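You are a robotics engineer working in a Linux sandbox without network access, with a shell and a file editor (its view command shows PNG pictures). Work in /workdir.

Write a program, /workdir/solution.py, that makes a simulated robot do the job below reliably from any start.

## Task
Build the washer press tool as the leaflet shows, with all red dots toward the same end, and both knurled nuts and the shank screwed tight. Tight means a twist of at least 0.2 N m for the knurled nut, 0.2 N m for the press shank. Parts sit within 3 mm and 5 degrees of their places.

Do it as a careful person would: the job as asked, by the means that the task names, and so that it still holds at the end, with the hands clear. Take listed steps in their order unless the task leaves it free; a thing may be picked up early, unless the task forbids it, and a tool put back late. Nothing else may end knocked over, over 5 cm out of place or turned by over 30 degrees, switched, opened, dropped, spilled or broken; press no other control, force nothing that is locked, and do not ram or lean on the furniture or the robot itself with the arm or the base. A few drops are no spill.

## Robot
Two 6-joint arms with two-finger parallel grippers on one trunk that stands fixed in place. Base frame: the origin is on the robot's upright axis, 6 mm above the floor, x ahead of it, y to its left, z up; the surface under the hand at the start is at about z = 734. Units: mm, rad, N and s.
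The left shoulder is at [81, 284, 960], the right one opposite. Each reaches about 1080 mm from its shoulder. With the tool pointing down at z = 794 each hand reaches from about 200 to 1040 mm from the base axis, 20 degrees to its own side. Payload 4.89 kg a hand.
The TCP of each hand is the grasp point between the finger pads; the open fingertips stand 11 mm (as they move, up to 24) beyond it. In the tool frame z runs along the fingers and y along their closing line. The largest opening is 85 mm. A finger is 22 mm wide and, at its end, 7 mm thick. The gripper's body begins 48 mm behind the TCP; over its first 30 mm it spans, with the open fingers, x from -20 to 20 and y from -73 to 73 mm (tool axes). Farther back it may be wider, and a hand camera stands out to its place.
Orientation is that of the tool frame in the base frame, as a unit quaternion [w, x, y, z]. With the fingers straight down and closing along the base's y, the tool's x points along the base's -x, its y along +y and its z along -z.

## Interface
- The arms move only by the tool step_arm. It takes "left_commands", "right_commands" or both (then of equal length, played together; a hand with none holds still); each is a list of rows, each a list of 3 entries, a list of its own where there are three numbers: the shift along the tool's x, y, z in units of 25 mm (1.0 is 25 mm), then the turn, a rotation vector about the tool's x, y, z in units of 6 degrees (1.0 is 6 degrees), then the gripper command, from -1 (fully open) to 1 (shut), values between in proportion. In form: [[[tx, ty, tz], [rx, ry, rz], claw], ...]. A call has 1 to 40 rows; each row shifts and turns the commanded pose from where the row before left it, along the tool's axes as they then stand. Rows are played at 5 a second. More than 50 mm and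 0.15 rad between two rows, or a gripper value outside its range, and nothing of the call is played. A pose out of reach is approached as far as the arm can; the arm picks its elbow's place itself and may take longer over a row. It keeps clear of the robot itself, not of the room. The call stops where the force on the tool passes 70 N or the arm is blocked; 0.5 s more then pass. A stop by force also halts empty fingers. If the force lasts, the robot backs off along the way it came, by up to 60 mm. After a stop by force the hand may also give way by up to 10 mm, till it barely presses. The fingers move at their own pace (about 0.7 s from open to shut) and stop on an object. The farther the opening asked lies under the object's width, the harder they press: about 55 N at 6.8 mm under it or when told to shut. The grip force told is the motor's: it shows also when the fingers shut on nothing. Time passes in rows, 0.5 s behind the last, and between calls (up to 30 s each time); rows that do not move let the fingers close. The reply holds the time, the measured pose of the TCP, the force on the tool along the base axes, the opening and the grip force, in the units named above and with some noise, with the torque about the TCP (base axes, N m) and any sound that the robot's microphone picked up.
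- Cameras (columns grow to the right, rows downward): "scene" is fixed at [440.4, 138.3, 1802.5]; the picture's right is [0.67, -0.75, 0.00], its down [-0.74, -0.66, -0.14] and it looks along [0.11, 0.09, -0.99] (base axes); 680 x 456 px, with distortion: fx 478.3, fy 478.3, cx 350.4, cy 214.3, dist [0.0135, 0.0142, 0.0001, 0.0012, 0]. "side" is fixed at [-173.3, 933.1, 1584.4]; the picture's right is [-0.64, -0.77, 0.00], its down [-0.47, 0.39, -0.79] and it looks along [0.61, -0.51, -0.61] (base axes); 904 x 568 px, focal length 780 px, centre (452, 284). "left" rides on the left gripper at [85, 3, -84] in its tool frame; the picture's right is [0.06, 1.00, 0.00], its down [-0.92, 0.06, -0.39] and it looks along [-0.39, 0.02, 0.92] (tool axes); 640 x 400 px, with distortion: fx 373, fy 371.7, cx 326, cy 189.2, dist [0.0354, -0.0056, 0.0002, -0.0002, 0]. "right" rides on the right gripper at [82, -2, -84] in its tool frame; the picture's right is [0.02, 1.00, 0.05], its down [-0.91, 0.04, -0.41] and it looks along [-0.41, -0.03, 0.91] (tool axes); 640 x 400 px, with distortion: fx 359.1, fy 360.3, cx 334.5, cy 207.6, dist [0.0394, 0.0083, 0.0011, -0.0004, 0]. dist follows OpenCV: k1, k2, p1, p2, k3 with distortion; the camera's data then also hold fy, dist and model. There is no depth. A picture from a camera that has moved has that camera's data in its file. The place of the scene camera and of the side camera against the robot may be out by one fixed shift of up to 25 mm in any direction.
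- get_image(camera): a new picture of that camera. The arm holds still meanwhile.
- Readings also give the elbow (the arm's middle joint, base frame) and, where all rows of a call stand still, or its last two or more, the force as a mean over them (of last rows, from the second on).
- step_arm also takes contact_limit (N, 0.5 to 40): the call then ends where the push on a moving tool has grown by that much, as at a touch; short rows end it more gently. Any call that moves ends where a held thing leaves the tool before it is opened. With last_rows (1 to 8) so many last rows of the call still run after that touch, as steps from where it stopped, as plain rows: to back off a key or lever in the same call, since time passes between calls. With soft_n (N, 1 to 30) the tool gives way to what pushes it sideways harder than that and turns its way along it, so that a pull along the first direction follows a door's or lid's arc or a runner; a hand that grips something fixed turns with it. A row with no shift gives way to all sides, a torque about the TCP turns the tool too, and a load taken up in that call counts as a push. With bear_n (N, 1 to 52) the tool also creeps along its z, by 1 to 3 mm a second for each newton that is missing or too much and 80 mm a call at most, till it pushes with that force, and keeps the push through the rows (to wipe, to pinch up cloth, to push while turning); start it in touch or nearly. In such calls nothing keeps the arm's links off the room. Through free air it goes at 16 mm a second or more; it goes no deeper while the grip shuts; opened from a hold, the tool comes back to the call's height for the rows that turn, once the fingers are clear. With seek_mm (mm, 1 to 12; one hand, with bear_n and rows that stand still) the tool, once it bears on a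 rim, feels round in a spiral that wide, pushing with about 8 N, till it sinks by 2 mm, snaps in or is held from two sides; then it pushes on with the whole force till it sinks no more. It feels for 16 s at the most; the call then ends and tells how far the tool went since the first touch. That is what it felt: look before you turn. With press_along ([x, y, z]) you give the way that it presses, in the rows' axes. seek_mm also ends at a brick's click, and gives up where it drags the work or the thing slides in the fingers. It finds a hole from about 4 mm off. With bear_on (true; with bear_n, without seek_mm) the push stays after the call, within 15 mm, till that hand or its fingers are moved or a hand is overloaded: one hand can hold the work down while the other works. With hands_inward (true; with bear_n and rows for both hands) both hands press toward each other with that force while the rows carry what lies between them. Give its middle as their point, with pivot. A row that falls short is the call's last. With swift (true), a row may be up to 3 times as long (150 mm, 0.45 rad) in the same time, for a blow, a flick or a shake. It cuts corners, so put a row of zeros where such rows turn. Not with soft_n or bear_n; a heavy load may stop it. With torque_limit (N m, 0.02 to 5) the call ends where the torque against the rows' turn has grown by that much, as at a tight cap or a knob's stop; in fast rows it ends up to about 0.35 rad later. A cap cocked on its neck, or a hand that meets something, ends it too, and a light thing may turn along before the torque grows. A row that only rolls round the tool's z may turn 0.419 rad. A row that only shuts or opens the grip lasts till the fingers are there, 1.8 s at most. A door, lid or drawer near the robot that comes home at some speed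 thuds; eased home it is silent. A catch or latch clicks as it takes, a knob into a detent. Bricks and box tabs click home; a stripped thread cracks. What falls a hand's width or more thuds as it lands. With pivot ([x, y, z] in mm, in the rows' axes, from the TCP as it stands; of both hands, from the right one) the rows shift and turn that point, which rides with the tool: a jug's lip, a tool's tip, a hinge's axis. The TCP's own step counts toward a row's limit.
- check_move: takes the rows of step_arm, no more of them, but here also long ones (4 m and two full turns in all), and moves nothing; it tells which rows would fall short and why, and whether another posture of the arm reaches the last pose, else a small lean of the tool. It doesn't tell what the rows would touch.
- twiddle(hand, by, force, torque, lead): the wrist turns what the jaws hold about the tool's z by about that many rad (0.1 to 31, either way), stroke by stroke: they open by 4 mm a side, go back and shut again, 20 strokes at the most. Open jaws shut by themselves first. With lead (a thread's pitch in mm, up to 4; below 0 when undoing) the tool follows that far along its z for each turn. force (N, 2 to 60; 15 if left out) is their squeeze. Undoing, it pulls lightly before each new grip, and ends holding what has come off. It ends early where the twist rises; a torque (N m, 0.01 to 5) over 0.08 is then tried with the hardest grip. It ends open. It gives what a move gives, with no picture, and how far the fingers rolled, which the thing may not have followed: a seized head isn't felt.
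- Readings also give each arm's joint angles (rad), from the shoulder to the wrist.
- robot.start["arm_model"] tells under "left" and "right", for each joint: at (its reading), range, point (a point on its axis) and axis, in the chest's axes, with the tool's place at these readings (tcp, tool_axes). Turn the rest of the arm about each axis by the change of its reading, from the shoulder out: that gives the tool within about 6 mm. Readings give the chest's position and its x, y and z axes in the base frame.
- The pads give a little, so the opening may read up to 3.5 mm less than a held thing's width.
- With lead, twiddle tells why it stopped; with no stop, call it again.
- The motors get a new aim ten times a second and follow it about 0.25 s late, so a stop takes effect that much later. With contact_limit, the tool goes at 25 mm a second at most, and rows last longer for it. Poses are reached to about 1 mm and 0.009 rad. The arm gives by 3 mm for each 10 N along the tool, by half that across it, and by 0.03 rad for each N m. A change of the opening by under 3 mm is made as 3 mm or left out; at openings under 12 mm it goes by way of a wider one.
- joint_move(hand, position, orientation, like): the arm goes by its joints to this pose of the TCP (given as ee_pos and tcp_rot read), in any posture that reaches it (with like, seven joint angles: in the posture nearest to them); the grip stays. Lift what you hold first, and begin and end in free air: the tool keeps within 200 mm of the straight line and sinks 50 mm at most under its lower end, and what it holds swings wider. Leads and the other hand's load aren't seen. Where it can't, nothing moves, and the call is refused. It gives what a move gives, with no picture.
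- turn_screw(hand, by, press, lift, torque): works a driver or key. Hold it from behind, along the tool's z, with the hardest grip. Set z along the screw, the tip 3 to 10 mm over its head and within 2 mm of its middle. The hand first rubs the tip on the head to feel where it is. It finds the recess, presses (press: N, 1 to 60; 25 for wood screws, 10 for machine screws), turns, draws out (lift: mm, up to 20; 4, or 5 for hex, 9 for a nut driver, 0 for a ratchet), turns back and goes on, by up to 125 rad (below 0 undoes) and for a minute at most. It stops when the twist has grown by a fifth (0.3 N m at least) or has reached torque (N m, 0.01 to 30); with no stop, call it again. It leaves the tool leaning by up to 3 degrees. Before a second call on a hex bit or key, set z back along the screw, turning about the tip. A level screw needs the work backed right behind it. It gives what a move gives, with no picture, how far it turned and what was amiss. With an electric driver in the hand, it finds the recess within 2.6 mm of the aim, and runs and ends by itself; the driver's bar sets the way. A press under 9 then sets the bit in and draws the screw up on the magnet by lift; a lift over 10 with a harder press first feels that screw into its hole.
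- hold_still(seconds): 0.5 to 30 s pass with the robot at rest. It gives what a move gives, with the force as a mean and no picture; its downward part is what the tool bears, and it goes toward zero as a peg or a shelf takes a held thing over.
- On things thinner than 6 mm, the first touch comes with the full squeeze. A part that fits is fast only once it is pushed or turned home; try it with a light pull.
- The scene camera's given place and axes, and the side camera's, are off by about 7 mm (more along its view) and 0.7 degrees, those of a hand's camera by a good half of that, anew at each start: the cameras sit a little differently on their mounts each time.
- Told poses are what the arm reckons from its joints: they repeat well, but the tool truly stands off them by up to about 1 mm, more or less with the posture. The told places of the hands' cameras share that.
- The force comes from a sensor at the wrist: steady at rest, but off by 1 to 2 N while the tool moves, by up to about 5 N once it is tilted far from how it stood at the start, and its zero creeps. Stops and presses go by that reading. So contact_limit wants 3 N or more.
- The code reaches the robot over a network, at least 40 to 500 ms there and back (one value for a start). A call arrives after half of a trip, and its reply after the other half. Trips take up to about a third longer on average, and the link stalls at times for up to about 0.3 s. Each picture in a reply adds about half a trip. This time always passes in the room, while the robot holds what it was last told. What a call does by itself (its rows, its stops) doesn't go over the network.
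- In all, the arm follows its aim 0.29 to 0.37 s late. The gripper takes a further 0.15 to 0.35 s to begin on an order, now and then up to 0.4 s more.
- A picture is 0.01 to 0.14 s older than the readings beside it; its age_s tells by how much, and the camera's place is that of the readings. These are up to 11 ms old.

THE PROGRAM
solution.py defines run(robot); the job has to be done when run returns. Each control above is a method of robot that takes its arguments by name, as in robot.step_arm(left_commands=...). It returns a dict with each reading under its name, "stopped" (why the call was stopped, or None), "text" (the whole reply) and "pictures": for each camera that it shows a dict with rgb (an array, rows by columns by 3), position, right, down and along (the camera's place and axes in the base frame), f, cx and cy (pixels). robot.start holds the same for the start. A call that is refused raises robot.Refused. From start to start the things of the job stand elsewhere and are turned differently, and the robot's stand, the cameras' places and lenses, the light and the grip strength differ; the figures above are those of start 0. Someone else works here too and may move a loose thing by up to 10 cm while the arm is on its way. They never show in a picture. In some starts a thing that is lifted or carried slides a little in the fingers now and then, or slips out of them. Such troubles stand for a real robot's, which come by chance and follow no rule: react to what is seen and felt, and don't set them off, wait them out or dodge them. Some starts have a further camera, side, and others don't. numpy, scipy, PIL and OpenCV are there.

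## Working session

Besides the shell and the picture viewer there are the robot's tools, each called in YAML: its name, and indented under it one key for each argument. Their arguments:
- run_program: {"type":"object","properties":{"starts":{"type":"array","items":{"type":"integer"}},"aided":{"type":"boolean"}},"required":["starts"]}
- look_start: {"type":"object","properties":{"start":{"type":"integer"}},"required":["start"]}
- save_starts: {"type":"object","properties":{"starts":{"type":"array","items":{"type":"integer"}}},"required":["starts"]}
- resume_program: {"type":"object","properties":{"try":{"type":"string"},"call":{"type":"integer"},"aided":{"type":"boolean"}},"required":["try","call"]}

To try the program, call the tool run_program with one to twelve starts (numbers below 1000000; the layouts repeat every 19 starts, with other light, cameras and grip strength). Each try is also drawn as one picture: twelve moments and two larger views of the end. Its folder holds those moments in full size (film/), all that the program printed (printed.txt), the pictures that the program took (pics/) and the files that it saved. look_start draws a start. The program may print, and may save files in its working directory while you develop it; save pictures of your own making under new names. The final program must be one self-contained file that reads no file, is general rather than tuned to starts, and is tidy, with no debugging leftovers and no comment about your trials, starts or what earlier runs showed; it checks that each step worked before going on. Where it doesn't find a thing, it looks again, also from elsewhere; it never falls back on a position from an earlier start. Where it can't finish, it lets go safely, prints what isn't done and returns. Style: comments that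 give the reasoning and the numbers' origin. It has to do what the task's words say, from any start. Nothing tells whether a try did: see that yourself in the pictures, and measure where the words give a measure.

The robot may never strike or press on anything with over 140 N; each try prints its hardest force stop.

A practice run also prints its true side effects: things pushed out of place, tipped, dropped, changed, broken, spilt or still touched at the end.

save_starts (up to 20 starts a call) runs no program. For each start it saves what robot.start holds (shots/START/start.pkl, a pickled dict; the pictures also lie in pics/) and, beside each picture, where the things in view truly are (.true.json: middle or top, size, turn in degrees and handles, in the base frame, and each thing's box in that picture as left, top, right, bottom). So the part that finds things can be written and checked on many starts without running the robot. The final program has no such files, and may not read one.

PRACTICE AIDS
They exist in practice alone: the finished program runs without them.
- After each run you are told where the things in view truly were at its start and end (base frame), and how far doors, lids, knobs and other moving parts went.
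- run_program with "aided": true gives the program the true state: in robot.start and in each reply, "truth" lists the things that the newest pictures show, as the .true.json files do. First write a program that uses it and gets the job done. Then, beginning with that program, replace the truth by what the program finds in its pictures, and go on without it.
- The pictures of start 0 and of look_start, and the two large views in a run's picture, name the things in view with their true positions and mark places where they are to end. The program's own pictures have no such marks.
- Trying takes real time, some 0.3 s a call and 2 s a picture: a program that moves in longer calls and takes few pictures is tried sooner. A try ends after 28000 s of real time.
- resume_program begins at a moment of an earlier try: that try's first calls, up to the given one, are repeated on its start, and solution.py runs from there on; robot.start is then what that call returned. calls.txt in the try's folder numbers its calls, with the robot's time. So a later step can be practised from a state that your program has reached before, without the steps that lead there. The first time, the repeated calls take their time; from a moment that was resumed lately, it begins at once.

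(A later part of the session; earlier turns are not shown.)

```bash
cd /workdir && cat src/50_arm.py src/60_plan.py
```

```text
# ---------------------------------------------------------------------------
# The arms
# ---------------------------------------------------------------------------

class Mishap(Exception):
    """A step did not go as planned."""


def tip_reach(width):
    """How far the fingertips stand beyond the TCP: they swing on a 57.5 mm link, 11 mm open to 24 shut."""
    return np.sqrt(57.5 ** 2 - (width / 2 - 5.5) ** 2) - 33


@lru_cache(None)
def hand_shape(width):
    """The palm, and each finger's pad, carrier and two links at this opening, in the tool frame."""
    tip, y = tip_reach(width), width / 2
    boxes = [(0, 0, -145, -64, 75, 84)]
    for s in (-1, 1):
        boxes += [(0, s * (y + 3.8), tip - 38, tip, 22, 7.6),
                  (0, s * (y + 11), tip - 38, tip - 17, 16, 8),
                  (0, s * (y + 17), tip - 58, tip - 36, 28, 29),
                  (0, s * (y + 8), -80, tip - 39, 39, 14)]
    return Shape(boxes)


@lru_cache(None)
def hand_points(width, opening):
    """Points all over the room that the hand and its camera take up between two openings."""
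    extras = Shape([(0, 0, -100, -48, 44, 146), (0, 0, -60, tip_reach(opening) - 54, 30, 96 + 0.6 * opening),
                    (72, 0, -125, -62, 70, 56), (-55, 0, -125, -78, 44, 56)])
    points = []
    for shape in (hand_shape(width), hand_shape(opening), extras):
        for mid, half in zip(shape.mids, shape.halves):
            counts = np.ceil(2 * half / (2.5 if half[1] < 3.9 else 7)).astype(int) + 1
            grid = np.array(list(product(*(np.linspace(-1, 1, n) for n in counts))))
            points.append(mid + half * grid[np.abs(grid).max(1) == 1])
    return np.unique(np.vstack(points), axis=0)


# The underside of a wrist joint's housing, with 15 mm to spare.
WRIST = 75 * np.array([rot(a * Z) @ rot(b * Y) @ -Z for a in np.arange(0, 6.2, 0.2) for b in np.arange(0.1, 1.6, 0.2)])


def tool_axes(yaw, lean=(0, 0, 0)):
    return rot(lean) @ rot(yaw * Z) @ DOWN


class Arm:
    """One arm with its gripper and camera. T is the measured pose and aim the commanded one."""

    def __init__(self, robot, side):
        self.robot, self.side, self.sign = robot, side, 1 if side == "left" else -1
        chest = pose(robot.start["chest position"], np.transpose(robot.start["chest axes"]))
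        self.base = apply(chest, robot.start["arm_model"][side]["point"][0])
        self.camera = Camera()
        self.read(robot.start)
        self.aim, self.opening = self.T, 85
        self.load = None  # the thing in the fingers, posed in the tool frame
        self.first_hold = self.load_match = None  # its pose and its match when it was gripped

    def read(self, reply):
        w, x, y, z = reply[self.side + "_tcp_rot"]
        self.T = pose(reply[self.side + "_ee_pos"], Rotation.from_quat([x, y, z, w]).as_matrix())
        self.force, self.torque = (np.array(reply[f"{self.side}_ft_{k}"]) for k in ("force", "torque"))
        self.width = reply[self.side + "_grip_width"]

    def wrist(self, T):
        """The arm's heading, the middles of its three wrist joints and its last joint's angle at a tool pose.

        The arm model gives 242 mm from the TCP to the wrist, then offsets of 100 and 127 mm;
        the wrist works in a plane 134 mm beside the base axis.
        """
        last = T[:3, 3] - 242 * T[:3, 2]
        out = last - self.base
        angle = heading(out) + self.sign * np.arcsin(min(1, 134.2 / norm(out[:2])))
        aside = np.array([-np.sin(angle), np.cos(angle), 0])
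        ahead = unit(np.cross(T[:3, 2], aside))
        joints = np.array([last, last - 100 * ahead, last - 100 * ahead + 127 * self.sign * aside])
        return angle, joints, np.arctan2(ahead @ T[:3, 1], -ahead @ T[:3, 0])

    def body(self, T, points):
        """These points of the hand, and points on the wrist, at a tool pose."""
        return np.vstack([apply(T, points), (self.wrist(T)[1][:, None] + WRIST).reshape(-1, 3)])

    def strain(self, T):
        """Zero for an easy pose, 1 at the limits: 806 of the arm's 817 mm, 2.9 of the last joint's 3.05 rad."""
        _, joints, roll = self.wrist(T)
        stretch = norm(joints[2] - self.base)
        return max(0, (stretch - 770) / 36, (330 - stretch) / 80, (abs(roll) - 2.3) / 0.6)

    def within_reach(self, T):
        while norm(self.wrist(T)[1][2] - self.base) > 804:
            T = shifted(T, 3 * unit((self.base - T[:3, 3]) * (1, 1, 0)))
        return T

    def line(self, start, end, step=40):
        """The rows' poses on a straight way. The hand rolls the way round that its last joint allows."""
        ends = []
        for T in (start, end):
            lean, angle = swing(-Z, T[:3, 2]), self.wrist(T)[0]
            ends.append(np.r_[T[:3, 3], lean, angle + wrap(heading(rot(-lean) @ -T[:3, 0]) - angle)])
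        way = ends[1] - ends[0]
        turn = norm(way[3:6]) + abs(way[6])
        count = int(np.ceil(max(1e-6, norm(way[:3]) / step, turn / 0.14)))
        return [pose(c[:3], tool_axes(c[6], c[3:6])) for c in np.linspace(*ends, count + 1)[1:]]

    def path(self, route, step=40):
        return [T for a, b in zip(route, route[1:]) if not np.allclose(a, b) for T in self.line(a, b, step)]

    def play(self, poses, rest=2, **options):
        """Pass through the poses and rest some rows. Returns why the call stopped, if it did."""
        poses = list(poses) + [poses[-1] if poses else self.aim] * rest
        for first in range(0, len(poses), 40):
            rows = []
            for T in poses[first:first + 40]:
                step, self.aim = inv(self.aim) @ T, T
                rows.append([(step[:3, 3] / 25).tolist(), (rotvec(step) / np.radians(6)).tolist(),
                             float(1 - 2 * self.opening / 85)])
            reply = self.robot.step_arm(**{self.side + "_commands": rows}, **options)
            self.read(reply)
            if reply["stopped"]:
                break
        if reply["stopped"] or "bear_n" in options:
            self.aim = self.T
        elif not options:
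            # In free air the tool stands within about half a mm and 0.005 rad of its aim.
            turn = np.clip(rotvec(self.aim @ inv(self.T)), -0.005, 0.005)
            self.aim = pose(self.T[:3, 3] + np.clip(self.aim[:3, 3] - self.T[:3, 3], -0.6, 0.6), rot(turn) @ self.T[:3, :3])
        return reply["stopped"]

    def move(self, *goals, step=40):
        stopped = self.play(self.path((self.aim, *goals), step))
        if not stopped and norm(self.T[:3, 3] - goals[-1][:3, 3]) > 3:
            stopped = self.play(self.line(self.aim, goals[-1], step))
        if stopped or norm(self.T[:3, 3] - goals[-1][:3, 3]) > 5:
            raise Mishap(f"the {self.side} hand did not arrive: {stopped}")

    def settle(self, goal):
        """Move to a pose as exactly as the arm can."""
        for _ in range(3):
            self.move(goal, step=20)
            if norm(self.T[:2, 3] - goal[:2, 3]) < 0.5 and norm(rotvec(self.T @ inv(goal))) < 0.007:
                break

    def feel(self, goal, step, limit):
        """Move toward a pose until the push has grown by the limit. Returns whether it did."""
        return bool(self.play(self.line(self.aim, goal, step), contact_limit=limit))

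    def push(self, force):
        """Push straight down, giving way sideways: the arm bends outward under load, and a side force jams a pin."""
        self.play([], 8, bear_n=force, soft_n=1.5, press_along=(-self.T[2, :3]).tolist())

    def wiggle(self, force):
        """Push down while circling by 1.5 mm, which walks a tight pin into its hole."""
        circles = [shifted(self.aim, rot(a * Z) @ (1.5 * X)) for a in np.arange(24) * np.pi / 4]
        self.play(circles + [self.aim], bear_n=force, press_along=(-self.T[2, :3]).tolist())

    def relax(self, free):
        """Give way until the force is back at its free reading. The arm yields 0.15 to 0.3 mm for each N."""
        for _ in range(4):
            push = self.force - free
            if norm(push) < 3:
                break
            self.play([shifted(self.aim, push * (0.15, 0.15, 0.3))])

    def grip(self, opening):
        self.opening = float(np.clip(opening, 0, 85))
        self.play([], rest=4)

    @property
    def hand(self):
        return Thing("hand", hand_shape(round(self.width)), self.T)

    @property
    def holding(self):
        return self.width > self.opening + 2.5

    @property
    def held(self):
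        return self.load.at(self.T @ self.load.T)

    def look(self):
        return View(self.robot.get_image(camera=self.side)["pictures"][self.side], self.camera, [self.hand])


# ---------------------------------------------------------------------------
# Choosing grasps
# ---------------------------------------------------------------------------

class Terrain:
    """The height of everything over the bench, mm by mm. What is above it can come and go straight up."""

    MARGINS = (1, 2, 4, 8)

    def __init__(self, things, level):
        self.low, self.level = np.array([100, -1000]), level
        height = np.full((1200, 2000), level, np.float32)
        for thing in things:
            outline = thing.outline
            grid = level_grid(np.floor(outline.min(0)) - 5, outline.max(0) + 5, 1, level).reshape(-1, 3)
            share = thing.shape.entry(local(thing.T, grid.mean(0) + 1e6 * Z), local(thing.T, grid), 0)
            np.maximum.at(height, self.cells(grid), level + 1e6 * (1 - share))
        self.height = height
        self.widened = [cv2.dilate(height, cv2.getStructuringElement(cv2.MORPH_ELLIPSE, (2 * m + 1,) * 2))
                        for m in self.MARGINS]

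    def cells(self, points):
        return tuple(np.clip(np.round(points[..., :2] - self.low).astype(int), 0, (1199, 1999)).T)

    def tightness(self, points):
        """A cost for the least sideways room around these points; infinite where they would touch."""
        cells = self.cells(points)
        for height, cost in zip(self.widened[::-1], (0, 0.3, 1.2, 3)):
            if (points[:, 2] - height[cells]).min() > 1:
                return cost
        return np.inf


# Where the pads take a round part: the middle of that stretch above its underside, and half its length.
# Pins are taken high, so that the fingers stay above the studs; rings must enter their holes halfway.
HANDLES = {"dowel": (36, 10), "pillar": (97, 13), "small ring": (11, 3), "large ring": (11, 3), "spring": (49, 11),
           "small punch": (58.5, 6), "large punch": (58.5, 6), "nut": (8.5, 5.5), "shank": (30, 14)}

Grasp = namedtuple("Grasp", "cost width tools")  # tools: poses that differ only by the part's own symmetry
Plan = namedtuple("Plan", "cost arm tool width goal")


def pinch(point, closing, up, width, lean, below, aside):
    """The tool pose whose pads cover a point, leaning about the closing line, with their lowest corner below it."""
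    ahead = np.cross(closing, -up)
    axes = rot(lean * closing) @ np.c_[ahead, closing, -up]
    side, slope = (1 if axes[:, 0] @ up <= 0 else -1), max(np.tan(abs(lean)), 1e-6)
    middle = (min(below / slope, 22 / np.cos(lean) - below * slope) - below * slope) / 2
    corner = point - below * up + (side * middle + aside) * ahead
    return pose(corner - axes @ (11 * side, 0, tip_reach(width)), axes)


def grasps(thing, scale):
    """All grasps worth trying, the plainest first."""
    shape, axes = thing.shape, thing.T[:3, :3].T
    z = thing.axis
    around = [rot(a * z) @ axes[0] for a in np.radians(np.arange(0, 360, 10))]
    handles = []  # cost, point, width, how far the pads may reach below the point, closing lines, up
    if not shape.round:
        half, v = shape.halves[0], np.abs(axes[:, 2]).argmax()
        up = np.sign(axes[v, 2]) * np.eye(3)[v]
        point = shape.mids[0] + up * max(0, half[v] - 15)
        handles += [(4 * (k == 0), point, 2 * half[k], min(half[v] - 1.7, 6), [s * axes[k]], up @ axes)
                    for k, s in product(range(3), (1, -1)) if k != v and 2 * half[k] < 77]
        handles += [(5, (a, b, top - 10), d, 8, around, z) for a, b, _, top, d in shape.rods if z[2] > 0.5]
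    elif z[2] > 0.99:
        height, below = scale * np.array(HANDLES[thing.kind])
        handles.append((0, height * Z, shape.size[0], below, around, z))
    else:
        length = shape.size[2]
        width = shape.rods[0, 4] if "punch" in thing.kind else shape.size[0]
        if z[2] < -0.99:
            handles.append((0, min(length / 2, 18) * Z, width, min(length / 2 - 1.7, 8), around, -z))
        else:
            deepest = min(10, width / 2 - 1.2)
            handles += [(cost, share * length * Z, width, deepest, [s * unit(np.cross(z, Z))], Z)
                        for (cost, share), s in product([(0, 0.5), (1, 0.68), (1, 0.32)][:1 + 2 * (length > 30)], (1, -1))]
            if abs(z[2]) < 0.2 and 30 < length < 77:
                handles += [(2, length / 2 * Z, length, deepest, [s * z], unit(Z - z * z[2])) for s in (1, -1)]
    found, asides = [], [0, 3, -3, 6, -6] + [10, -10, 14, -14] * (not shape.round)
    for cost, point, width, deepest, lines, up in handles:
        for lean, depth, aside in product(np.radians(np.arange(-60, 61, 7.5)), (1, 0.6), asides):
            # Off their middle the pads must still cover a pin, which they don't when they lean far.
            if aside == 0 or abs(np.tan(lean)) < depth * deepest / 16 and (abs(aside) < 7 or len(lines) == 1):
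                tool = partial(pinch, apply(thing.T, point), up=up, width=width, lean=lean, below=depth * deepest, aside=aside)
                found.append(Grasp(cost + 3 * abs(lean) + 4 * lean ** 2 + 4 * (1 - depth) + abs(aside) / 3, width,
                                   partial(map, tool, lines)))
    return sorted(found, key=lambda grasp: grasp.cost)


def opening_for(width):
    """3 mm of play on each side; under 12 mm the jaws would first open wider by themselves."""
    return max(width + 6, 13)


class Planner:
    """Chooses the arm and the hand's pose: within reach, clear of all else, and as upright as can be."""

    def __init__(self, arms, terrain, scale, tried):
        self.arms, self.terrain, self.scale, self.tried = arms, terrain, scale, tried

    def easiest(self, arm, tools, points, rise, bound=np.inf):
        """Cost and index of the best tool pose under a bound; the hand must also reach this rise above it."""
        costs = []
        for n, T in enumerate(tools):
            if T[2, 2] < -0.48 and (strain := max(arm.strain(T), arm.strain(shifted(T, rise * Z)))) < 0.93:
                repeats = sum(norm((T - old)[:3, 3]) < 20 and norm((T - old)[:3, :3]) < 0.5 for old in self.tried)
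                costs.append((strain + 0.15 * abs(arm.wrist(T)[2]) + 8 * (1 + T[2, 2]) + 1.5 * repeats, n))
        best = np.inf, None
        for cost, n in sorted(costs):
            if cost < bound and (cost := cost + self.terrain.tightness(arm.body(tools[n], points))) < bound:
                best, bound = (cost, n), cost
        return best

    def transfer(self, thing, goals, rise, square=False):
        """The cheapest way to take the thing to one of the goal poses, coming down on it from this rise.

        With square, the tool's z must run along the part's own axis, as for screwing it on.
        """
        if thing.shape.reversible and thing.axis[2] < 0.8:
            goals = goals + [G @ thing.shape.flip for G in goals]
        best = Plan(np.inf, None, None, None, None)
        for grasp, arm in product(grasps(thing, self.scale), self.arms):
            if grasp.cost >= best.cost:
                break
            tools, points = list(grasp.tools()), hand_points(round(grasp.width), round(opening_for(grasp.width) + 1))
            hold = inv(tools[0]) @ thing.T
            if square and (norm(hold[:2, 3]) > 0.1 or hold[2, 2] > -0.9999):
                continue
            if thing.distance(apply(tools[0], points[points[:, 2] < -47])).min() < 2:
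                continue
            taking, n = self.easiest(arm, tools, points, 35, best.cost - grasp.cost)
            if n is not None:
                ends = np.array(goals) @ inv(thing.T) @ tools[n]
                leaving, m = self.easiest(arm, ends, points, rise, best.cost - grasp.cost - taking)
                if m is not None:
                    best = Plan(grasp.cost + taking + leaving, arm, tools[n], grasp.width, goals[m])
        return best if best.arm else None

    def leave(self, arm, goals):
        """The best of these poses for the thing that the arm holds."""
        points = hand_points(round(arm.width), round(opening_for(arm.width) + 1))
        n = self.easiest(arm, np.array(goals) @ inv(arm.load.T), points, 30)[1]
        return None if n is None else goals[n]

    def touch(self, point, opening, rise):
        """An arm and a pose with its fingertips on a point: upright if possible, and with the nearer hand."""
        for lean, arm in product((0, 0.15, 0.3), sorted(self.arms, key=lambda arm: norm(arm.T[:3, 3] - point))):
            tools = [pinch(point, rot(yaw * Z) @ Y, Z, opening, s * lean, 0.1, 0)
                     for yaw, s in product(np.radians(np.arange(0, 360, 10)), (1, -1))]
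            n = self.easiest(arm, [shifted(T, 2 * Z) for T in tools], hand_points(opening, opening), rise)[1]
            if n is not None:
                return arm, tools[n]
        return None, None
```

```bash
cd /workdir && cat src/65_move.py src/70_see.py; cat dev/wrap.py dev/x.py dev/build.sh
```

```text
# ---------------------------------------------------------------------------
# Moving about
# ---------------------------------------------------------------------------

class Mover:
    """Both arms over one bench. One works while the other waits out of its way."""

    def __init__(self, robot):
        self.robot = robot
        self.arms = [Arm(robot, side) for side in ("left", "right")]
        self.world = None

    def nearest_arm(self, spot):
        return min(self.arms, key=lambda arm: norm(arm.base - spot))

    def park(self, arm):
        """Beside its shoulder and high up, a hand is clear of the other arm and of the scene camera's view."""
        parking = pose((330, 620 * arm.sign, 1050), tool_axes(0.6 * arm.sign))
        if norm((arm.T - parking)[:3, 3]) > 20:
            self.carry(arm, parking)

    def travel(self, arm, goal):
        for other in self.arms:
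            if other is not arm:
                self.park(other)
        self.carry(arm, goal)

    def carry(self, arm, goal):
        """Up, across above all that stands near the way, and down; round the leaflet if need be."""
        if self.world is None:
            return arm.move(goal)
        points = hand_points(round(arm.width), round(arm.opening))[::5]
        if arm.load:
            points = np.vstack([points, arm.load.outline])
        way = [arm.aim] + arm.line(arm.aim, goal)
        height = self.world.top_near([T[:3, 3] for T in way], 200) + 20 - min((points @ T[2, :3]).min() for T in way)
        enough = min(15, *(self.leaflet_gap(arm, T, points) - 1 for T in (arm.aim, goal)))
        for up, back in ((0, 0), (70, 0), (70, 100), (70, 200)):
            first, last = (arm.within_reach(shifted(T, max(0, height + up - T[2, 3]) * Z)) for T in (arm.aim, goal))
            route = [first, *(shifted(T, -np.clip(T[0, 3] - 450, 0, back) * X) for T in (first, last)), last]
            if all(self.leaflet_gap(arm, T, points) > enough for T in arm.path(route)):
                break
        arm.move(*route, goal)

    def leaflet_gap(self, arm, T, points):
        return min((leaflet.distance(arm.body(T, points)).min() for leaflet in self.world.of_kind("leaflet")), default=np.inf)

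    def look_at(self, arm, spot, yaw, height):
        """A picture of a spot, with the TCP this high over the bench and the tool leaning if reach demands it."""
        outward = np.cross(unit((spot - arm.base) * (1, 1, 0)), Z)
        for lean in np.arange(0, 0.9, 0.05):
            axes = tool_axes(yaw, lean * outward)
            T = pose(spot + axes[:, 2] * (self.world.level + height - spot[2]) / axes[2, 2], axes)
            if arm.strain(T) < 0.9 and self.leaflet_gap(arm, T, hand_points(85, 85)[::10]) > 15:
                break
        else:
            return self.look_at(arm, spot + 40 * unit((600, 0, spot[2]) - spot), 0.8 * yaw, height)
        if not arm.load and arm.opening < 60:
            self.carry(arm, arm.within_reach(shifted(arm.aim, max(0, T[2, 3] - arm.T[2, 3]) * Z)))
            arm.opening = 60
        self.travel(arm, T)
        return arm.look()

    def two_looks(self, arm, spot, tool):
        """Two close pictures nearly a quarter turn apart, the second with the hand turned as in this tool pose."""
        facing = arm.wrist(pose(spot, DOWN))[0]
        roll = np.clip(wrap(heading(-tool[:3, 0]) - facing), -2.5, 2.5)
        height = max(self.world.top_near([spot], 130) - self.world.level, 45) + 45
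        return [self.look_at(arm, spot, facing + r, height) for r in (roll - np.copysign(1.3, roll), roll)]


# ---------------------------------------------------------------------------
# Keeping track of where things are
# ---------------------------------------------------------------------------

ROUGH_LEVEL = 740  # the bench's stated height; only a first guess, which the cameras then correct
SURVEY_HEIGHT = 205  # from here a picture covers 30 by 50 cm, and a dowel is still 8 pixels wide


class Scout(Mover):
    sweeps_left = 0  # how often the whole bench may still be searched for the present step

    def survey(self):
        """Calibrate the cameras on the bolster, then find the bench, the leaflet and all parts."""
        for _ in range(3):
            for arm in self.arms:
                self.park(arm)
            scene = View(self.robot.get_image(camera="scene")["pictures"]["scene"], Camera())
            rough = self.spot_bolster([scene]) or self.spot_bolster(self.overview())
            left, right = [rough and self.calibrate(arm, rough.centre) for arm in self.arms]
            if left and right and norm(left.centre - right.centre) < 6:
                break
        else:
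            raise Mishap("the bolster was not found")
        # The scene camera's mount: whatever takes the bolster that it sees onto the measured one.
        seen = fit(right.at(pose(rough.T[:3, 3], right.T[:3, :3])), [scene], (), (6, 5, 4, 3, 2, 2),
                   np.array([30, 30, 30, 1e-3, 1e-3, 0.02]))
        scene.camera.mount = inv(scene.told) @ right.T @ inv(seen.T) @ scene.told
        bench = find_bench(scene, right.T[:3, 3])
        self.world = World(bench, right, find_leaflet(scene, bench, right.T[:3, 3]))
        self.sweep()

    def overview(self):
        """Pictures of the bench's middle from well above the leaflet."""
        arm, views = self.arms[0], []
        for y in (300, 50, -200):
            arm.move(pose((480, y, ROUGH_LEVEL + 380), tool_axes(0, -0.2 * Y)))
            views.append(arm.look())
        return views

    @staticmethod
    def spot_bolster(views):
        views[0].camera.learn_mat(views)
        return find_bolster(views, (250, -800), (1200, 800), ROUGH_LEVEL)

    def calibrate(self, arm, spot):
        """The bolster as this arm's camera measures it from all sides, unless the pictures disagree."""
        views, facing = [], rot(arm.wrist(pose(spot, DOWN))[0] * Z)
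        arm.camera = Camera()
        for height, yaw, *lean in ((250, 0, 0, 0), (150, 1.2, 0, 0), (140, 2.4, 0, 0), (170, 1.2, 0.4, -0.2),
                                   (170, 0, 0, -0.45), (170, -1.2, -0.4, -0.2), (140, -2.4, 0, 0), (250, -1.2, 0, 0),
                                   (130, 0, 0, 0)):
            axes = facing @ tool_axes(yaw, (*lean, 0))
            self.travel(arm, arm.within_reach(pose(spot + axes[:, 2] * height / axes[2, 2], axes)))
            views.append(arm.look())
        arm.camera.learn_mat(views)
        bolster = find_bolster(views, spot - 200, spot + 200, ROUGH_LEVEL)
        if bolster and calibrate(bolster, views, (20, 16, 12, 8, 6, 4, 3, 3, 2, 2, 1.5)) > 0.7:
            # The scene camera errs by up to 25 mm, 7 mm and 0.7 degrees; any more, and the bolster has been moved.
            return bolster if norm((bolster.centre - spot)[:2]) < 65 else None
        return None

    def sweep(self):
        """Look over all of the bench within reach, and find everything loose on it anew."""
        world, views = self.world, []
        bench = world.bench
        front = local(bench.T, world.bolster.T[:3, 3]) * Y - bench.shape.size[0] / 2 * X
        for arm in self.arms[::-1]:
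            for n, aside in enumerate((70, 210, 350, 490)):
                for depth in (40, 175, 310)[::1 - 2 * (n % 2)]:
                    spot = apply(bench.T, front + (depth, arm.sign * aside, 0))
                    views.append(self.look_at(arm, spot, heading(bench.T[:3, 0]), SURVEY_HEIGHT))
        if not world.track_bolster(best_views(views, world.bolster.centre)):
            self.regain_bolster(self.nearest_arm(world.bolster.centre))
        world.start_over(views)
        note("sweep: missing", world.missing(KIT))

    def look_around(self, arm, spot):
        """Pictures that cover where a thing can be after a move of 10 cm, or after a fall."""
        spot = np.r_[spot[:2], self.world.level]
        facing = arm.wrist(pose(spot, DOWN))[0]
        height = SURVEY_HEIGHT + (arm.load.outline[:, 2].max() if arm.load else 0)
        return [self.look_at(arm, spot + rot(facing * Z) @ (x, y, 0), facing + roll, height)
                for x, y, roll in ((-80, -80, 0), (80, -80, 0), (0, -40, 1.3), (0, 40, -1.3), (80, 80, 0), (-80, 80, 0))]

    def regain_bolster(self, arm):
        views = self.look_around(arm, self.world.bolster.centre)
        if not self.world.track_bolster(views, self.world.moved_bolster(views)):
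            raise Mishap("the bolster is no longer in sight")

    def search_near(self, spot):
        world, views = self.world, self.look_around(self.nearest_arm(spot), spot)
        if world.bolster.distance(spot) < 150:
            world.track_bolster(views)
        for thing in world.loose():
            if norm((thing.centre - spot)[:2]) < 150:
                world.update(thing, best_views(views, thing.centre))
        world.find(PARTS, views, spot - 230, spot + 230)
        world.lost.clear()
        note("searched near", spot, "missing", world.missing(PARTS))

    def search(self, kind):
        """The loose parts of a kind. If none is known: look closely at all that is unexplained, then at the whole bench."""
        world = self.world
        if world.lost:
            self.search_near(world.lost[0])
        for again in (False, True):
            if again and self.sweeps_left and not world.loose(kind):
                self.sweeps_left -= 1
                self.sweep()
            while world.doubts and not world.loose(kind):
                spot = world.doubts.pop(0)
                arm = self.nearest_arm(spot)
                views = [view for yaw in (-2, 2) for view in self.two_looks(arm, spot, pose(axes=tool_axes(yaw)))]
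                world.find([kind], views, spot - 50, spot + 50, close=True)
                note("close look", spot, world.missing(PARTS))
        if not world.loose(kind):
            raise Mishap(f"no {kind} is in sight")
        return world.loose(kind)




# ---- development wrapper (never part of the final program)
import sys as _sys, types as _types, pickle as _pickle, time as _time, traceback as _tb, os as _os
np.set_printoptions(precision=2, suppress=True, linewidth=250)
_log = open('log.txt', 'w', buffering=1); _S = dict(n=0, t=0, job=None, views=[])
def note(*a): print('%d %.0f' % (_S['n'], _S['t']), *[round(float(x), 2) if isinstance(x, (float, np.floating)) else x for x in a], file=_log)
class Proxy:
    def __init__(s, r): s.r = r; s.start = r.start; s.Refused = r.Refused
    def __reduce__(s): return (int, ())
    def __getattr__(s, name):
        def call(**k):
            _S['n'] += 1
            if _S['t'] > CAP: raise RuntimeError('time cap')
            r = getattr(s.r, name)(**k); _S['t'] = r.get('time', _S['t'])
            if name != 'get_image' and (r.get('stopped') or name != 'step_arm' or 'seek_mm' in k) and 'changed by as much' not in (r.get('stopped') or ''):
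                note('  #', name, {a: b for a, b in k.items() if 'commands' not in a}, '|', ' '.join(l for l in r['text'].split('\n') if not l.startswith(('left_', 'right_', 'chest', 'time', 'left joints', 'right joints'))).replace('the force on the tool changed by as much as was asked; the commanded pose now lies on the row\'s line, as far along as the tool got', 'CONTACT')[:420])
            return r
        return call
def _register():
    m = _types.ModuleType('lib'); m.__dict__.update({k: v for k, v in globals().items() if k != '__name__'}); _sys.modules['lib'] = m
    for c in (Shape, Thing, Camera, View, World, Arm, Job, Seat, Plan): c.__module__ = 'lib'
_look = Arm.look
def _look2(s):
    v = _look(s); w = _S['job'].world
    _S['views'].append((_S['n'], s.side, s.T, s.width, s.load and (s.load.kind, s.held.T), [(t.kind, t.T) for t in w.things if t.kind in KIT] if w else [])); return v
Arm.look = _look2
def save(job, tag):
    _pickle.dump((job, _S['n']), open(f'state_{tag}.pkl', 'wb')); note('saved', tag, 'cpu', _time.process_time())
def run(robot):
    _register(); robot = Proxy(robot)
    if RESUME:
        job, _S['n'] = _pickle.load(open(RESUME, 'rb')); job.robot = robot
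        for a in job.arms: a.robot = robot
    else: job = Job(robot)
    _S['job'] = job
    try: script(job)
    except Exception: note(_tb.format_exc()); print(_tb.format_exc()[-400:])
    save(job, 'end'); _pickle.dump(_S['views'], open('views.pkl', 'wb'))
RESUME=None
LAST=19; CAP=2900
def script(job):
    try:
        if not RESUME: job.survey(); save(job,'s')
        for n,seat in enumerate(SEATS[:LAST]):
            if seat not in job.world.built: job.mount(seat); save(job,n)
        note('DONE'); print('done')
    except Mishap as e: note('GAVE UP',e); print('gave up',e)
    job.withdraw()
#!/bin/bash
# concatenates src/ into dev/lib.py (and solution.py with "sol" + extra files, or "final" without the notes)
cd /workdir; cat src/*.py > dev/lib.py
if [ "$1" = sol ]; then shift; cat dev/lib.py "$@" > solution.py; fi
if [ "$1" = final ]; then grep -v -E '^\s*note\(' dev/lib.py > solution.py; fi
python3 -m py_compile solution.py dev/lib.py
```

```bash
cd /workdir && cat src/40_find.py; cat dev/util.py
```

```text
# ---------------------------------------------------------------------------
# Searching the pictures for parts
# ---------------------------------------------------------------------------

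class Sheet:
    """The edge directions of one picture, laid flat on the bench.

    There a point at any height is found by a mere stretch from the spot under the camera,
    which makes it cheap to try a part in very many poses.
    """

    CELL = 1.25  # mm; about a pixel from the height of the survey

    def __init__(self, view, level):
        self.eye, self.height = view.eye, view.eye[2] - level
        grid = level_grid(self.eye - self.height, self.eye + self.height, self.CELL, level)
        colour, seen = view.laid_on(grid)
        weight = np.float32(seen * np.maximum(1 - (norm((grid - self.eye)[..., :2], axis=2) / self.height) ** 2, 0))
        dx, dy = (cv2.Scharr(colour * np.float32([1, 1.5, 1.2]), -1, *d, scale=1 / 32) for d in ((1, 0), (0, 1)))
        xx, yy, xy = (np.einsum("ijk,ijk->ij", a, b) for a, b in ((dx, dx), (dy, dy), (dx, dy)))
        # Directions at twice their angle, so that light-to-dark and dark-to-light are the same.
        gain = weight / (xx + yy + FAINT_EDGE ** 2)
        self.field = cv2.merge([(yy - xx) * gain, -2 * xy * gain, weight])

    def stretch(self, points):
        return self.height / np.maximum(self.eye[2] - points[..., 2:], 1) / self.CELL

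    def cells(self, points):
        return np.float32((points[..., :2] - self.eye[:2]) * self.stretch(points) + self.height / self.CELL)

    def erase(self, thing):
        points, ways = thing.contour(self.eye)
        strokes = self.cells(points[:, None] + ways[:, None] * [[-0.6], [0.6]] * thing.shape.spacing)
        cv2.polylines(self.field, np.int32(strokes.round()), False, (0, 0, 0), 4)

    def busy(self):
        """Where edges run several ways, as at a corner or a rim but not in the wood's grain, and the weights."""
        ways, weight = self.field[..., :2], cv2.blur(self.field[..., 2], (17, 17))
        busy = cv2.blur(norm(ways, axis=2), (17, 17)) - norm(cv2.blur(ways, (17, 17)), axis=2)
        grain = np.median(busy[weight > 0.2] / weight[weight > 0.2])
        return cv2.merge([busy - grain * weight, weight])

    def agreement(self, cells, points, ways):
        """For rows of contour cells, how much of each follows edges, and how much of it is in sight."""
        sight = points - self.eye
        x, y = np.moveaxis(np.float32(unit(ways[..., :2] - sight[..., :2] * ways[..., 2:] / sight[..., 2:])), -1, 0)
        values = sample(self.field, cells)
        return np.array([(values[..., 0] * (x * x - y * y) + values[..., 1] * (2 * x * y)).sum(1), values[..., 2].sum(1)])


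def nearest_sheets(sheets, spot):
    patch = level_grid(spot - 15, spot + 16, 10, spot[2])
    return sorted(sheets, key=lambda s: -sample(s.field, s.cells(patch))[..., 2].sum())[:4]


def best_shift(thing, spots, sheets):
    """The best of these shifts of a thing, with its score."""
    total = np.array([[0], [5]])  # the start keeps a few lucky points from winning
    for sheet in sheets:
        points, ways = thing.contour(sheet.eye - spots.mean(0))
        some = np.linspace(0, len(points) - 1, 40).astype(int)
        points, ways = points[some] + spots.mean(0), ways[some]
        shifts = np.float32(spots - spots.mean(0))[:, None, :2]
        total = total + sheet.agreement(sheet.cells(points) + shifts * np.float32(sheet.stretch(points)), points, ways)
    scores = total[0] / total[1]
    return scores.max(), thing.at(shifted(thing.T, spots[scores.argmax()]))


def best_turn(thing, dot, sheets):
    """The best turn of a plate about its red dot, with its score."""
    own = apply(thing.T, thing.shape.dot[:3])
    points, ways = (a[::3] for a in thing.contour(own + 5000 * Z))
    turns = Rotation.from_rotvec(np.outer(np.arange(0, -2 * np.pi, -2 / thing.shape.size[0]), Z)).as_matrix()
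    points, ways = dot + (points - own) @ turns, ways @ turns
    total = np.array([[0], [5]]) + sum(s.agreement(s.cells(points), points, ways) for s in sheets)
    scores = total[0] / total[1]
    return scores.max(), thing.at(pose(dot, turns[scores.argmax()].T) @ shifted(thing.T, -own))


def red_dots(views, level):
    """The points where rays through red specks of several pictures meet."""
    eyes, rays = [], []
    for view in views:
        colour = view.colour
        speck = cv2.morphologyEx(colour[..., 1], cv2.MORPH_TOPHAT, np.ones((31, 31))) > 0.3
        _, _, stats, centres = cv2.connectedComponentsWithStats(np.uint8(speck & is_red(colour)))
        for uv, (_, _, width, height, area) in zip(centres[1:], stats[1:]):
            if area >= max(8, 0.35 * max(width, height) ** 2):
                eyes.append(view.eye)
                rays.append(view.rays(uv)[0])
    eyes, rays, dots = np.reshape(eyes, (-1, 3)), np.reshape(rays, (-1, 3)), []
    while len(rays) > 1 and len(dots) < 12:
        heights = level + np.arange(5, 60, 1.5)
        tries = (eyes + rays * ((heights[:, None] - eyes[:, 2]) / rays[:, 2])[..., None]).reshape(-1, 1, 3)
        votes = np.maximum(1 - (norm(np.cross(tries - eyes, rays), axis=2) / 2) ** 2, 0)
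        met = votes[votes.sum(1).argmax()] > 0
        if met.sum() < 2:
            break
        across = np.eye(3) - rays[met, :, None] * rays[met, None]
        dots.append(np.linalg.lstsq(across.sum(0), np.einsum("nij,nj->i", across, eyes[met]), rcond=None)[0])
        rest = (norm(np.cross(dots[-1] - eyes, rays), axis=1) > 6) & ~met
        eyes, rays = eyes[rest], rays[rest]
    return dots


def overlap(a, b):
    """Whether two things would fill the same room. A pin may stand in a socket that is wide enough."""
    for pin, socket in ((a, b), (b, a)):
        if "socket" in socket.kind and pin.shape.round and norm(pin.T[:3, 3] - socket.T[:3, 3]) < 2.5:
            if pin.shape.rods[0, 4] < socket.shape.circles[0, 3] and pin.shape.size[2] > 2 * socket.shape.size[2]:
                return False
    if norm(a.centre - b.centre) > a.shape.radius + b.shape.radius:
        return False
    return any(p.distance(np.vstack([q.centre, apply(q.T, q.shape.edges[0])])).min() < -2.5 for p, q in ((a, b), (b, a)))


# A thing that is there matches by 0.5 to 0.85; the same outline on bare bench or wood by 0.25 at most.
FAIR_MATCH, POOR_MATCH = 0.48, 0.35


class Finder:
    """The things known on the bench, and the search for those still missing."""

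    def __init__(self, bench, bolster, leaflet):
        self.bench, self.bolster, self.level = bench, bolster, bench.T[2, 3]
        self.scale = bolster.shape.size[0] / KIT["bolster"][1].size[0]
        self.shapes = {kind: shape.scaled(self.scale) for kind, (_, shape) in KIT.items()}
        self.things = [bolster] + [leaflet] * (leaflet is not None)
        self.doubts = []  # spots where the last wide search left edges unexplained

    def of_kind(self, kind):
        return [t for t in self.things if t.kind == kind]

    def besides(self, thing):
        return [t for t in self.things if t is not thing]

    def missing(self, kinds):
        return [kind for kind in kinds if len(self.of_kind(kind)) < KIT[kind][0]]

    def find(self, kinds, views, low, high, close=False):
        """Add the missing things of these kinds that the views show between two corners.

        Plates go first and parts that may lie any way round last: each find leaves less to search.
        """
        sheets, erased = [Sheet(view, self.level) for view in views], []
        dots = red_dots(views, self.level)
        # A plate may lean on a board's edge: 12 mm under half of its width make about 0.45 rad.
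        for tilts in ([(0, 0, 0)], list(product(np.linspace(-0.45, 0.45, 7), np.linspace(-0.3, 0.3, 7), [0]))):
            dots = [d for d in dots if all(t.distance(d) > 2 for t in self.things)]
            plates = [Thing(kind, self.shapes[kind], pose(axes=rot(tilt)))
                      for kind in self.missing(kinds) if self.shapes[kind].dot is not None for tilt in tilts]
            self.accept([best_turn(t, dot, nearest_sheets(sheets, dot)) for t in plates for dot in dots], views, LOOSE)
        rounds = [kind for kind in kinds if self.shapes[kind].round]
        parts = [kind for kind in rounds if "socket" not in kind]
        plates = [kind for kind in kinds if kind not in rounds]
        for group, tips in ((rounds, [0]), (["strip guide"], [0]), (["shank"], [90]), (parts, [90, 180]),
                            (parts, [30, 60, 120, 150]), (plates, [0, 90, 180, 270])):
            known = 0
            while known < len(self.things) and set(self.missing(group)) & set(kinds):
                known, trials = len(self.things), []
                for thing, sheet in product([t for t in self.things if t not in erased], sheets):
                    sheet.erase(thing)
                erased, maps = list(self.things), [sheet.busy() for sheet in sheets]
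                for kind, tip in product(self.missing(group), tips):
                    things = self.rests(kind, np.radians(tip))
                    for tile in self.tiles(sheets, maps, low, high, 2 * things[0].centre[2]) if things else ():
                        near = nearest_sheets(sheets, tile.mean(0) + things[0].centre[2] * Z)
                        trials += [best_shift(thing, tile, near) for thing in things]
                self.accept(trials, views, LOOSE if any(tips) else RESTING, CLOSE if close else CLOSE[1:])
        if not close:
            self.note_doubts(sheets, low, high)

    def note_doubts(self, sheets, low, high):
        spots, busy = map(np.concatenate, zip(*self.busy_spots(sheets, [sheet.busy() for sheet in sheets], low, high, 20)))
        busy *= np.all([t.distance(spots + 10 * Z) > 9 for t in self.things if t.kind in KIT], axis=0)
        self.doubts = []
        while self.missing(PARTS) and busy.any() and len(self.doubts) < 6:
            self.doubts.append(spots[busy.argmax()])
            busy[norm(spots - self.doubts[-1], axis=1) < 50] = 0

    def busy_spots(self, sheets, maps, low, high, height):
        """For each level top, the spots with unexplained edges at their foot or this high above, and how many."""
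        for support in [self.bench] + [t for t in self.things if not t.shape.round and t.axis[2] > 0.999]:
            spots = level_grid(low, high, 4.5, support.T[2, 3] + support.shape.boxes[0, 3])
            totals = [sum(sample(m, s.cells(spots + z * Z)) for s, m in zip(sheets, maps)) for z in (8, height)]
            busy = np.maximum(*(t[..., 0] / (t[..., 1] + 0.3) for t in totals))
            keep = (support.distance(spots) < 8) & (busy > 0.1)  # a spring, the plainest part, gives 0.14
            spots, busy, keep = spots[keep], busy[keep], keep[keep]
            for other in self.things:
                if other.kind == "leaflet":
                    keep &= ~other.shape.hides(local(other.T, 9999 * Z), local(other.T, spots), 0)
                elif other is not support and "socket" not in other.kind:
                    keep &= other.distance(spots + 5 * Z) > (-4.5 if other.kind == "board" else 0)
            yield spots[keep], busy[keep]

    def tiles(self, sheets, maps, low, high, height):
        """The busy spots in patches so small that a camera sees a part alike on all spots of one."""
        fine = level_grid((-1.5, -1.5), (2, 2), 1.5, 0).reshape(-1, 1, 3)
        for spots, _ in self.busy_spots(sheets, maps, low, high, height):
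            patch = (spots // 45) @ (1, 1000, 0)
            yield from ((spots[patch == n] + fine).reshape(-1, 3) for n in np.unique(patch))

    def rests(self, kind, tip):
        """All ways to set a part down at the origin, a long one by its end, when tipped by this angle."""
        shape, things = self.shapes[kind], []
        if tip > 2 and shape.reversible:
            return things
        upright = shape.round and abs(np.sin(tip)) < 0.01
        spins = [0] if upright else np.arange(0, (2 - (kind == "strip guide")) * np.pi, 6 / shape.size.max())
        anchor = shape.middle if shape.size.max() < 1.9 * shape.size.min() else np.zeros(3) if shape.round else shape.circles[0, :3]
        for spin, rail in product(spins, [0] if shape.round else [0, RAIL * self.scale]):
            axes = rot(spin * Z) @ rot(tip * (Y if shape.round else X))
            place = (rail - (shape.edges[0] @ axes[2]).min()) * Z - axes @ anchor * (1, 1, 0)
            things.append(Thing(kind, shape, pose(place, axes)))
        return things

    def accept(self, trials, views, sigma, reaches=CLOSE[1:]):
        """Fit the best trials, then take the best matches first: a look-alike matches less well."""
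        fitted = []
        for score, thing in sorted(trials, key=lambda t: -t[0]):
            same = [t for t in fitted if t.kind == thing.kind]
            twins = [t for t in same if norm(t.centre - thing.centre) < 6 and t.axis @ thing.axis > 0.7]
            if score > 0.15 and len(same) < 12 and len(twins) < 2:
                fitted.append(fit(thing, best_views(views, thing.centre), self.things, reaches, sigma))
        fitted = [t for t in fitted if not any(overlap(t, known) for known in self.things if known.kind in KIT)]
        while fitted:
            matches = [match(t, best_views(views, t.centre), self.things) for t in fitted]
            fitted = [t for t, m in zip(fitted, matches) if m > POOR_MATCH]
            matches = [m for m in matches if m > POOR_MATCH]
            if not fitted or max(matches) < FAIR_MATCH:
                break
            best = fitted[np.argmax(matches)]
            note("found", best.kind, best.centre, best.axis, max(matches)) if len(views) < 20 or max(matches) < .52 else 0
            self.things.append(best)
            fitted = [t for t in fitted if self.missing([t.kind]) and not overlap(t, best)]


import sys,pickle,time; sys.path.insert(0,'/workdir/dev')
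from lib import *
import lib
lib.note=lambda *a: VERBOSE and print(*a)
VERBOSE=[]
np.set_printoptions(precision=2,suppress=True,linewidth=200)
def load(s):
    d=pickle.load(open(f'/workdir/data/{s}.pkl','rb')); M={k:Camera() for k in ('left','right','scene')}; V=[]
    for p in d:
        p['rgb']=cv2.imdecode(p['rgb'],1)
        hands=[Thing('hand',hand_shape(round(p['tool'][2])),pose(*p['tool'][:2]))] if 'tool' in p else []
        v=View(p,M[p['cam']],hands); v.tag=p['tag']; v.cam=p['cam']; V.append(v)
    return V,M,d[0]['truth']
def overlay(v,things,sc=2,others=None,crop=None,pad=12,dots=True):
    im=v.rgb[...,::-1]; o=np.zeros(2)
    if crop is not None:
        uv=v.project(apply(things[0].T,things[0].shape.edges[0])); c=(uv.min(0)+uv.max(0))/2; h=(uv.max(0)-uv.min(0)).max()/2+pad
        o=c-h; sc=crop/(2*h); size=(crop,crop)
    else: size=(int(im.shape[1]*sc),int(im.shape[0]*sc))
    im=cv2.warpAffine(np.ascontiguousarray(im),np.array([[sc,0,-o[0]*sc],[0,sc,-o[1]*sc]]),size,flags=cv2.INTER_CUBIC)
    for k,t in enumerate(things if dots else []):
        for u in (v.outline(t,things if others is None else others)[1]-o)*sc: cv2.circle(im,tuple((u*16).astype(int)),14,[(255,0,255),(255,255,0),(0,255,0),(0,255,255),(0,0,255)][k%5],-1,cv2.LINE_AA,4)
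    return im
def sheet(ims,cols,out='/workdir/dev/a.jpg'):
    ims=list(ims)
    while len(ims)%cols: ims.append(ims[0]*0)
    cv2.imwrite(out,np.vstack([np.hstack(ims[i:i+cols]) for i in range(0,len(ims),cols)]),[1,92])
def fitdims(make,p,cases,reaches=(5,4,3,2,2,1.5,1.5),sig=3.,psig=(5,5,5,1e-3,1e-3,.1),fixed=()):
    """cases: list of [thing, scale, views, others]"""
    names=[n for n in p if n not in fixed]; p={k:v+1.3e-3 for k,v in p.items()}; n=len(names)
    for reach in reaches:
        R=[];O=[];W=[]
        for ci,(t,k,views,others) in enumerate(cases):
            t.shape=make(**p).scaled(k); alt=[make(**{**p,m:p[m]+1e-4}).scaled(k) for m in names]
            for v in views:
                pts,sl,off,w=edge_equations(v,t,others,reach)
                if len(pts)<10: continue
                e=local(t.T,v.eye); c0=t.shape.contour(e)[0]; idx=norm(local(t.T,pts)[:,None]-c0,axis=2).argmin(1)
                r=np.zeros((len(pts),n+6*len(cases)))
                for j,a in enumerate(alt):
                    c=a.contour(e)[0]
                    if len(c)==len(c0): r[:,j]=(((c-c0)[idx]/1e-4)@t.T[:3,:3].T*sl).sum(1)
                r[:,n+6*ci:n+6*ci+6]=np.c_[sl,np.cross(pts-t.T[:3,3],sl)];R.append(r);O.append(off);W.append(w)
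        sg=np.r_[np.full(n,sig),np.tile(psig,len(cases))]
        st=robust_step(np.vstack(R),np.concatenate(O),np.concatenate(W),reach,sg,0*sg)
        for j,m in enumerate(names): p[m]+=st[j]
        for ci,(t,*_) in enumerate(cases):
            s=st[n+6*ci:n+6*ci+6]; t.T=shifted(turned(t.T,s[3:],t.T[:3,3]),s[:3])
    O=np.concatenate(O);W=np.concatenate(W)
    print({k:round(float(v),2) for k,v in p.items()},'medabs %.2f'%np.median(abs(O[W>.5])))
    return p
import json,glob,os
def loadc(s):
    V,M,tr=load(s); f=f'/workdir/data/cal{s}.pkl'
    if not os.path.exists(f):
        t=tr[0]; out=[]
        for h in ('left','right'):
            b=Thing('b',BOLSTER,pose([t['centre'][0],t['centre'][1],740],rot(Z*np.radians(t['yaw']))))
            vs=[v for v in V if v.cam==h]; calibrate(b,vs[:8],(20,16,12,8,6,4,3,3,2,2)); q=calibrate(b,vs,(3,2,2,1.5)); assert q>.8; out.append((b.shape.size[0]/190,b.T))
        pickle.dump((M,(out[0][0]+out[1][0])/2,(out[0][1]+out[1][1])/2),open(f,'wb'))
    M2,k,T=pickle.load(open(f,'rb'))
    for h in M: M[h].mount=M2[h]; M[h].learn_mat([v for v in V if v.cam==h][:8])
    return V,M,tr,k,T
def runviews(d,V):
    out={}
    for f in sorted(glob.glob(d+'/pics/*.png')):
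        n,c=os.path.basename(f)[:-4].split('_')
        if c not in ('left','right'): continue
        p=json.load(open(f[:-4]+'.json')); p['rgb']=cv2.imread(f)[...,::-1]; r=[v for v in V if v.cam==c][0]
        v=View(p,r.camera); v.hands=[r.hands[0].at(v.told@inv(r.told)@r.hands[0].T)]; v.cam=c; out[int(n)]=v
    return out
def hit(v,u,w,z,flip=True):
    r=v.rays([(639-u,399-w) if flip else (u,w)])[0]; return v.eye+r*(z-v.eye[2])/r[2]
def ortho(V,T,half,res,maxd=420):
    g=np.stack(np.meshgrid(np.arange(-half[0],half[0],res),-np.arange(-half[1],half[1],res),[0.]),-1)[:,:,0];P=apply(T,g);L=[]
    for v in V:
        uv=v.project(P);im=sample(v.rgb.astype(np.float32),uv);im[~v.inside(uv)|(norm(P-v.eye,axis=-1)>maxd)]=np.nan
        if np.isfinite(im).mean()>.05:L.append(im)
    import warnings;warnings.simplefilter('ignore')
    return np.ascontiguousarray(np.nan_to_num(np.nanmedian(L,0))[...,::-1].astype(np.uint8))
NAME={'locating dowel':'dowel','small die ring':'small ring','large die ring':'large ring','guide pillar':'pillar','urethane spring':'spring','press tool bolster':'bolster'}
def loadw(s,found=False):
    V,M,tr,k,T=loadc(s); m,fx=pickle.load(open(f'/workdir/data/fix{s}.pkl','rb')); M['scene'].mount=m
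    fx=[Thing(a,Shape(b),c) for a,b,c in fx]; W=World(fx[0],Thing('bolster',KIT['bolster'][1].scaled(k),T),None); W.things+=fx[1:]
    if found: W.things+=[Thing(a,W.shapes[a],b) for a,b in pickle.load(open(f'/workdir/data/found{s}.pkl','rb'))]
    return V,W,tr
class FakeRobot: start=pickle.load(open('/workdir/shots/0/start.pkl','rb'))
class Run:
    """offline access to a try: r=Run('009_start2'); r.view(n), r.things(n), r.held(n)"""
    def __init__(s,name,state='end'):
        s.d=glob.glob(f'/workdir/runs/{name}')[0]; s.job=pickle.load(open(f'{s.d}/state_{state}.pkl','rb'))[0]; s.W=s.job.world
        s.log={v[0]:v for v in pickle.load(open(s.d+'/views.pkl','rb'))}; s.off=0
        have=sorted(glob.glob(s.d+'/pics/*t.png'),key=lambda f:int(os.path.basename(f).split('_')[0])); s.file=dict(zip(sorted(s.log)[::-1],have[::-1]))
    def view(s,n):
        _,side,T,w,*_=s.log[n]; f=s.file[n][:-4]; p=json.load(open(f+'.json')); p['rgb']=cv2.imread(f+'.png')[...,::-1]
        return View(p,s.job.arms[side=='right'].camera,[Thing('hand',hand_shape(round(w)),T)])
    def things(s,n): return [Thing(k,s.W.shapes[k],T) for k,T in s.log[n][5]]
    def held(s,n): h=s.log[n][4]; return h and Thing(h[0],s.W.shapes[h[0]],h[1])
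    def show(s,ns,sc=1,cols=3,dots=True):
        ims=[]
        for n in ns:
            n=min(s.log,key=lambda m:abs(m-n)); im=overlay(s.view(n),([s.held(n)] if s.held(n) else [])+s.things(n),sc,dots=dots)[::-1,::-1].copy(); cv2.putText(im,str(n),(5,20),0,.6,(0,0,255),2); ims.append(im)
        sheet(ims,min(cols,len(ims)))
```

```bash
cd /workdir && awk '$1>=360 && $1<=430' runs/013_start0/log.txt | cut -c1-420; ls runs/013_start0
```

```text
362 842 above [-0.02  0.95  9.11] entry 6.16 [3.8 0.  2.4]
363 843 touch [0.03 0.94 9.11]
364 861   # step_arm {'bear_n': 10, 'seek_mm': 3} | the right tool went since the first touch: [2.0, 2.2, -0.1]
366 863 load now [ 0.   -0.06  1.49] 0.0 0.45
366 863 bolster [2.57 1.84 0.06] -0.44 0.76
369 868 above [1.82 2.24 9.65] entry 6.16 [ 2.6 -2.6  5.2]
370 870 touch [1.88 2.38 9.75]
371 888   # step_arm {'bear_n': 10, 'seek_mm': 3} | the right tool went since the first touch: [-0.9, 3.2, 0.0]
373 890 load now [ 0.01 -0.05  2.66] 0.04 0.47
373 890 load far [ 0.   -0.04  2.7 ] -0.01 0.47
373 890 load far [ 3.71 -0.4  -2.63] -1.94 0.56
373 890 bolster [ 1.71  1.52 -0.27] -0.13 0.75
376 896 above [-2.89  2.64  9.76] entry 6.16 [0.5 0.4 1.2]
377 898 touch [-3.08  2.77  7.76]
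378 916   # step_arm {'bear_n': 10, 'seek_mm': 3} | the right tool went since the first touch: [-2.9, -1.4, -1.1]
380 918 load now [ 0.   -0.04  2.49] 0.11 0.46
380 918 load far [ 0.   -0.07  2.48] 0.11 0.46
380 918 load far [ 1.67 -0.32  0.67] -1.12 0.59
380 918 SLID
380 918 bolster [-0.96  0.9   0.32] -1.32 0.76
384 926 above [ 1.42 -1.94  8.48] entry 6.16 [0.8 4.9 0.6]
385 928 touch [ 1.43 -2.04  8.48]
386 945   # step_arm {'bear_n': 10, 'seek_mm': 3} | the right tool went since the first touch: [3.2, -2.4, -0.1]
387 947 MISHAP the nut did not go into its seat
390 952 load now [-0.04  0.09  1.91] 0.07 0.49
390 952 load far [-0.05  0.09  1.94] 0.04 0.49
390 952 load far [1.41 0.11 0.4 ] -1.94 0.58
393 960 set down nut [523.79 138.74 740.44] [-0.1  -0.69 -0.13]
400 974 measure nut [-1.08 -0.36  0.09] [0.63 0.46]
400 974 take nut right cost 0.31 at [522.71 138.38 740.53] tilt 0.0 lean 0.0
403 979 last look [-0.03 -0.34  0.22] 0.64
405 985 gripped -0.7 [-0.6  0.3  0.9]
406 985 load [-0.34  0.23 27.11] [-0.1   0.35 -0.  ] 0.47
409 991 load now [-0.01 -0.15  0.12] -0.08 0.51
409 991 bolster [-1.23 -1.72 -0.3 ] 0.79 0.74
411 995 above [-0.44 -0.22  9.88] entry 6.16 [-0.1  0.4  0.3]
412 996 touch [-0.21 -0.5   7.78]
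413 1014   # step_arm {'bear_n': 10, 'seek_mm': 3} | the right tool went since the first touch: [2.5, -2.8, -0.1]
415 1016 load now [-0.   -0.33 -0.05] -0.03 0.5
415 1016 bolster [-0.89 -2.82  0.04] 0.01 0.76
418 1022 above [ 0.71 -0.73  9.14] entry 6.16 [ 4.2  4.6 -0.2]
419 1024 touch [ 1.01 -0.85  7.94]
420 1042   # step_arm {'bear_n': 10, 'seek_mm': 3} | the right tool went since the first touch: [-0.4, 0.9, 0.0]
422 1043 load now [-0.   -0.27 -0.61] 0.03 0.52
422 1043 bolster [-0.07  0.02  0.03] -1.29 0.77
426 1051 above [-0.82  0.09  9.91] entry 6.16 [-0.1  0.4  0.4]
427 1053 touch [-1.02  0.07  8.11]
428 1071   # step_arm {'bear_n': 10, 'seek_mm': 3} | the right tool went since the first touch: [1.8, 2.8, -0.1]
430 1073 load now [ 0.   -0.25 -0.13] 0.01 0.52
430 1073 bolster [1.75 1.32 0.22] 0.64 0.76
calls.txt
film
film.png
log.txt
pics
printed.txt
solution.py
state_0.pkl
state_1.pkl
state_2.pkl
state_3.pkl
state_4.pkl
state_5.pkl
state_6.pkl
state_7.pkl
state_end.pkl
state_s.pkl
views.pkl
```

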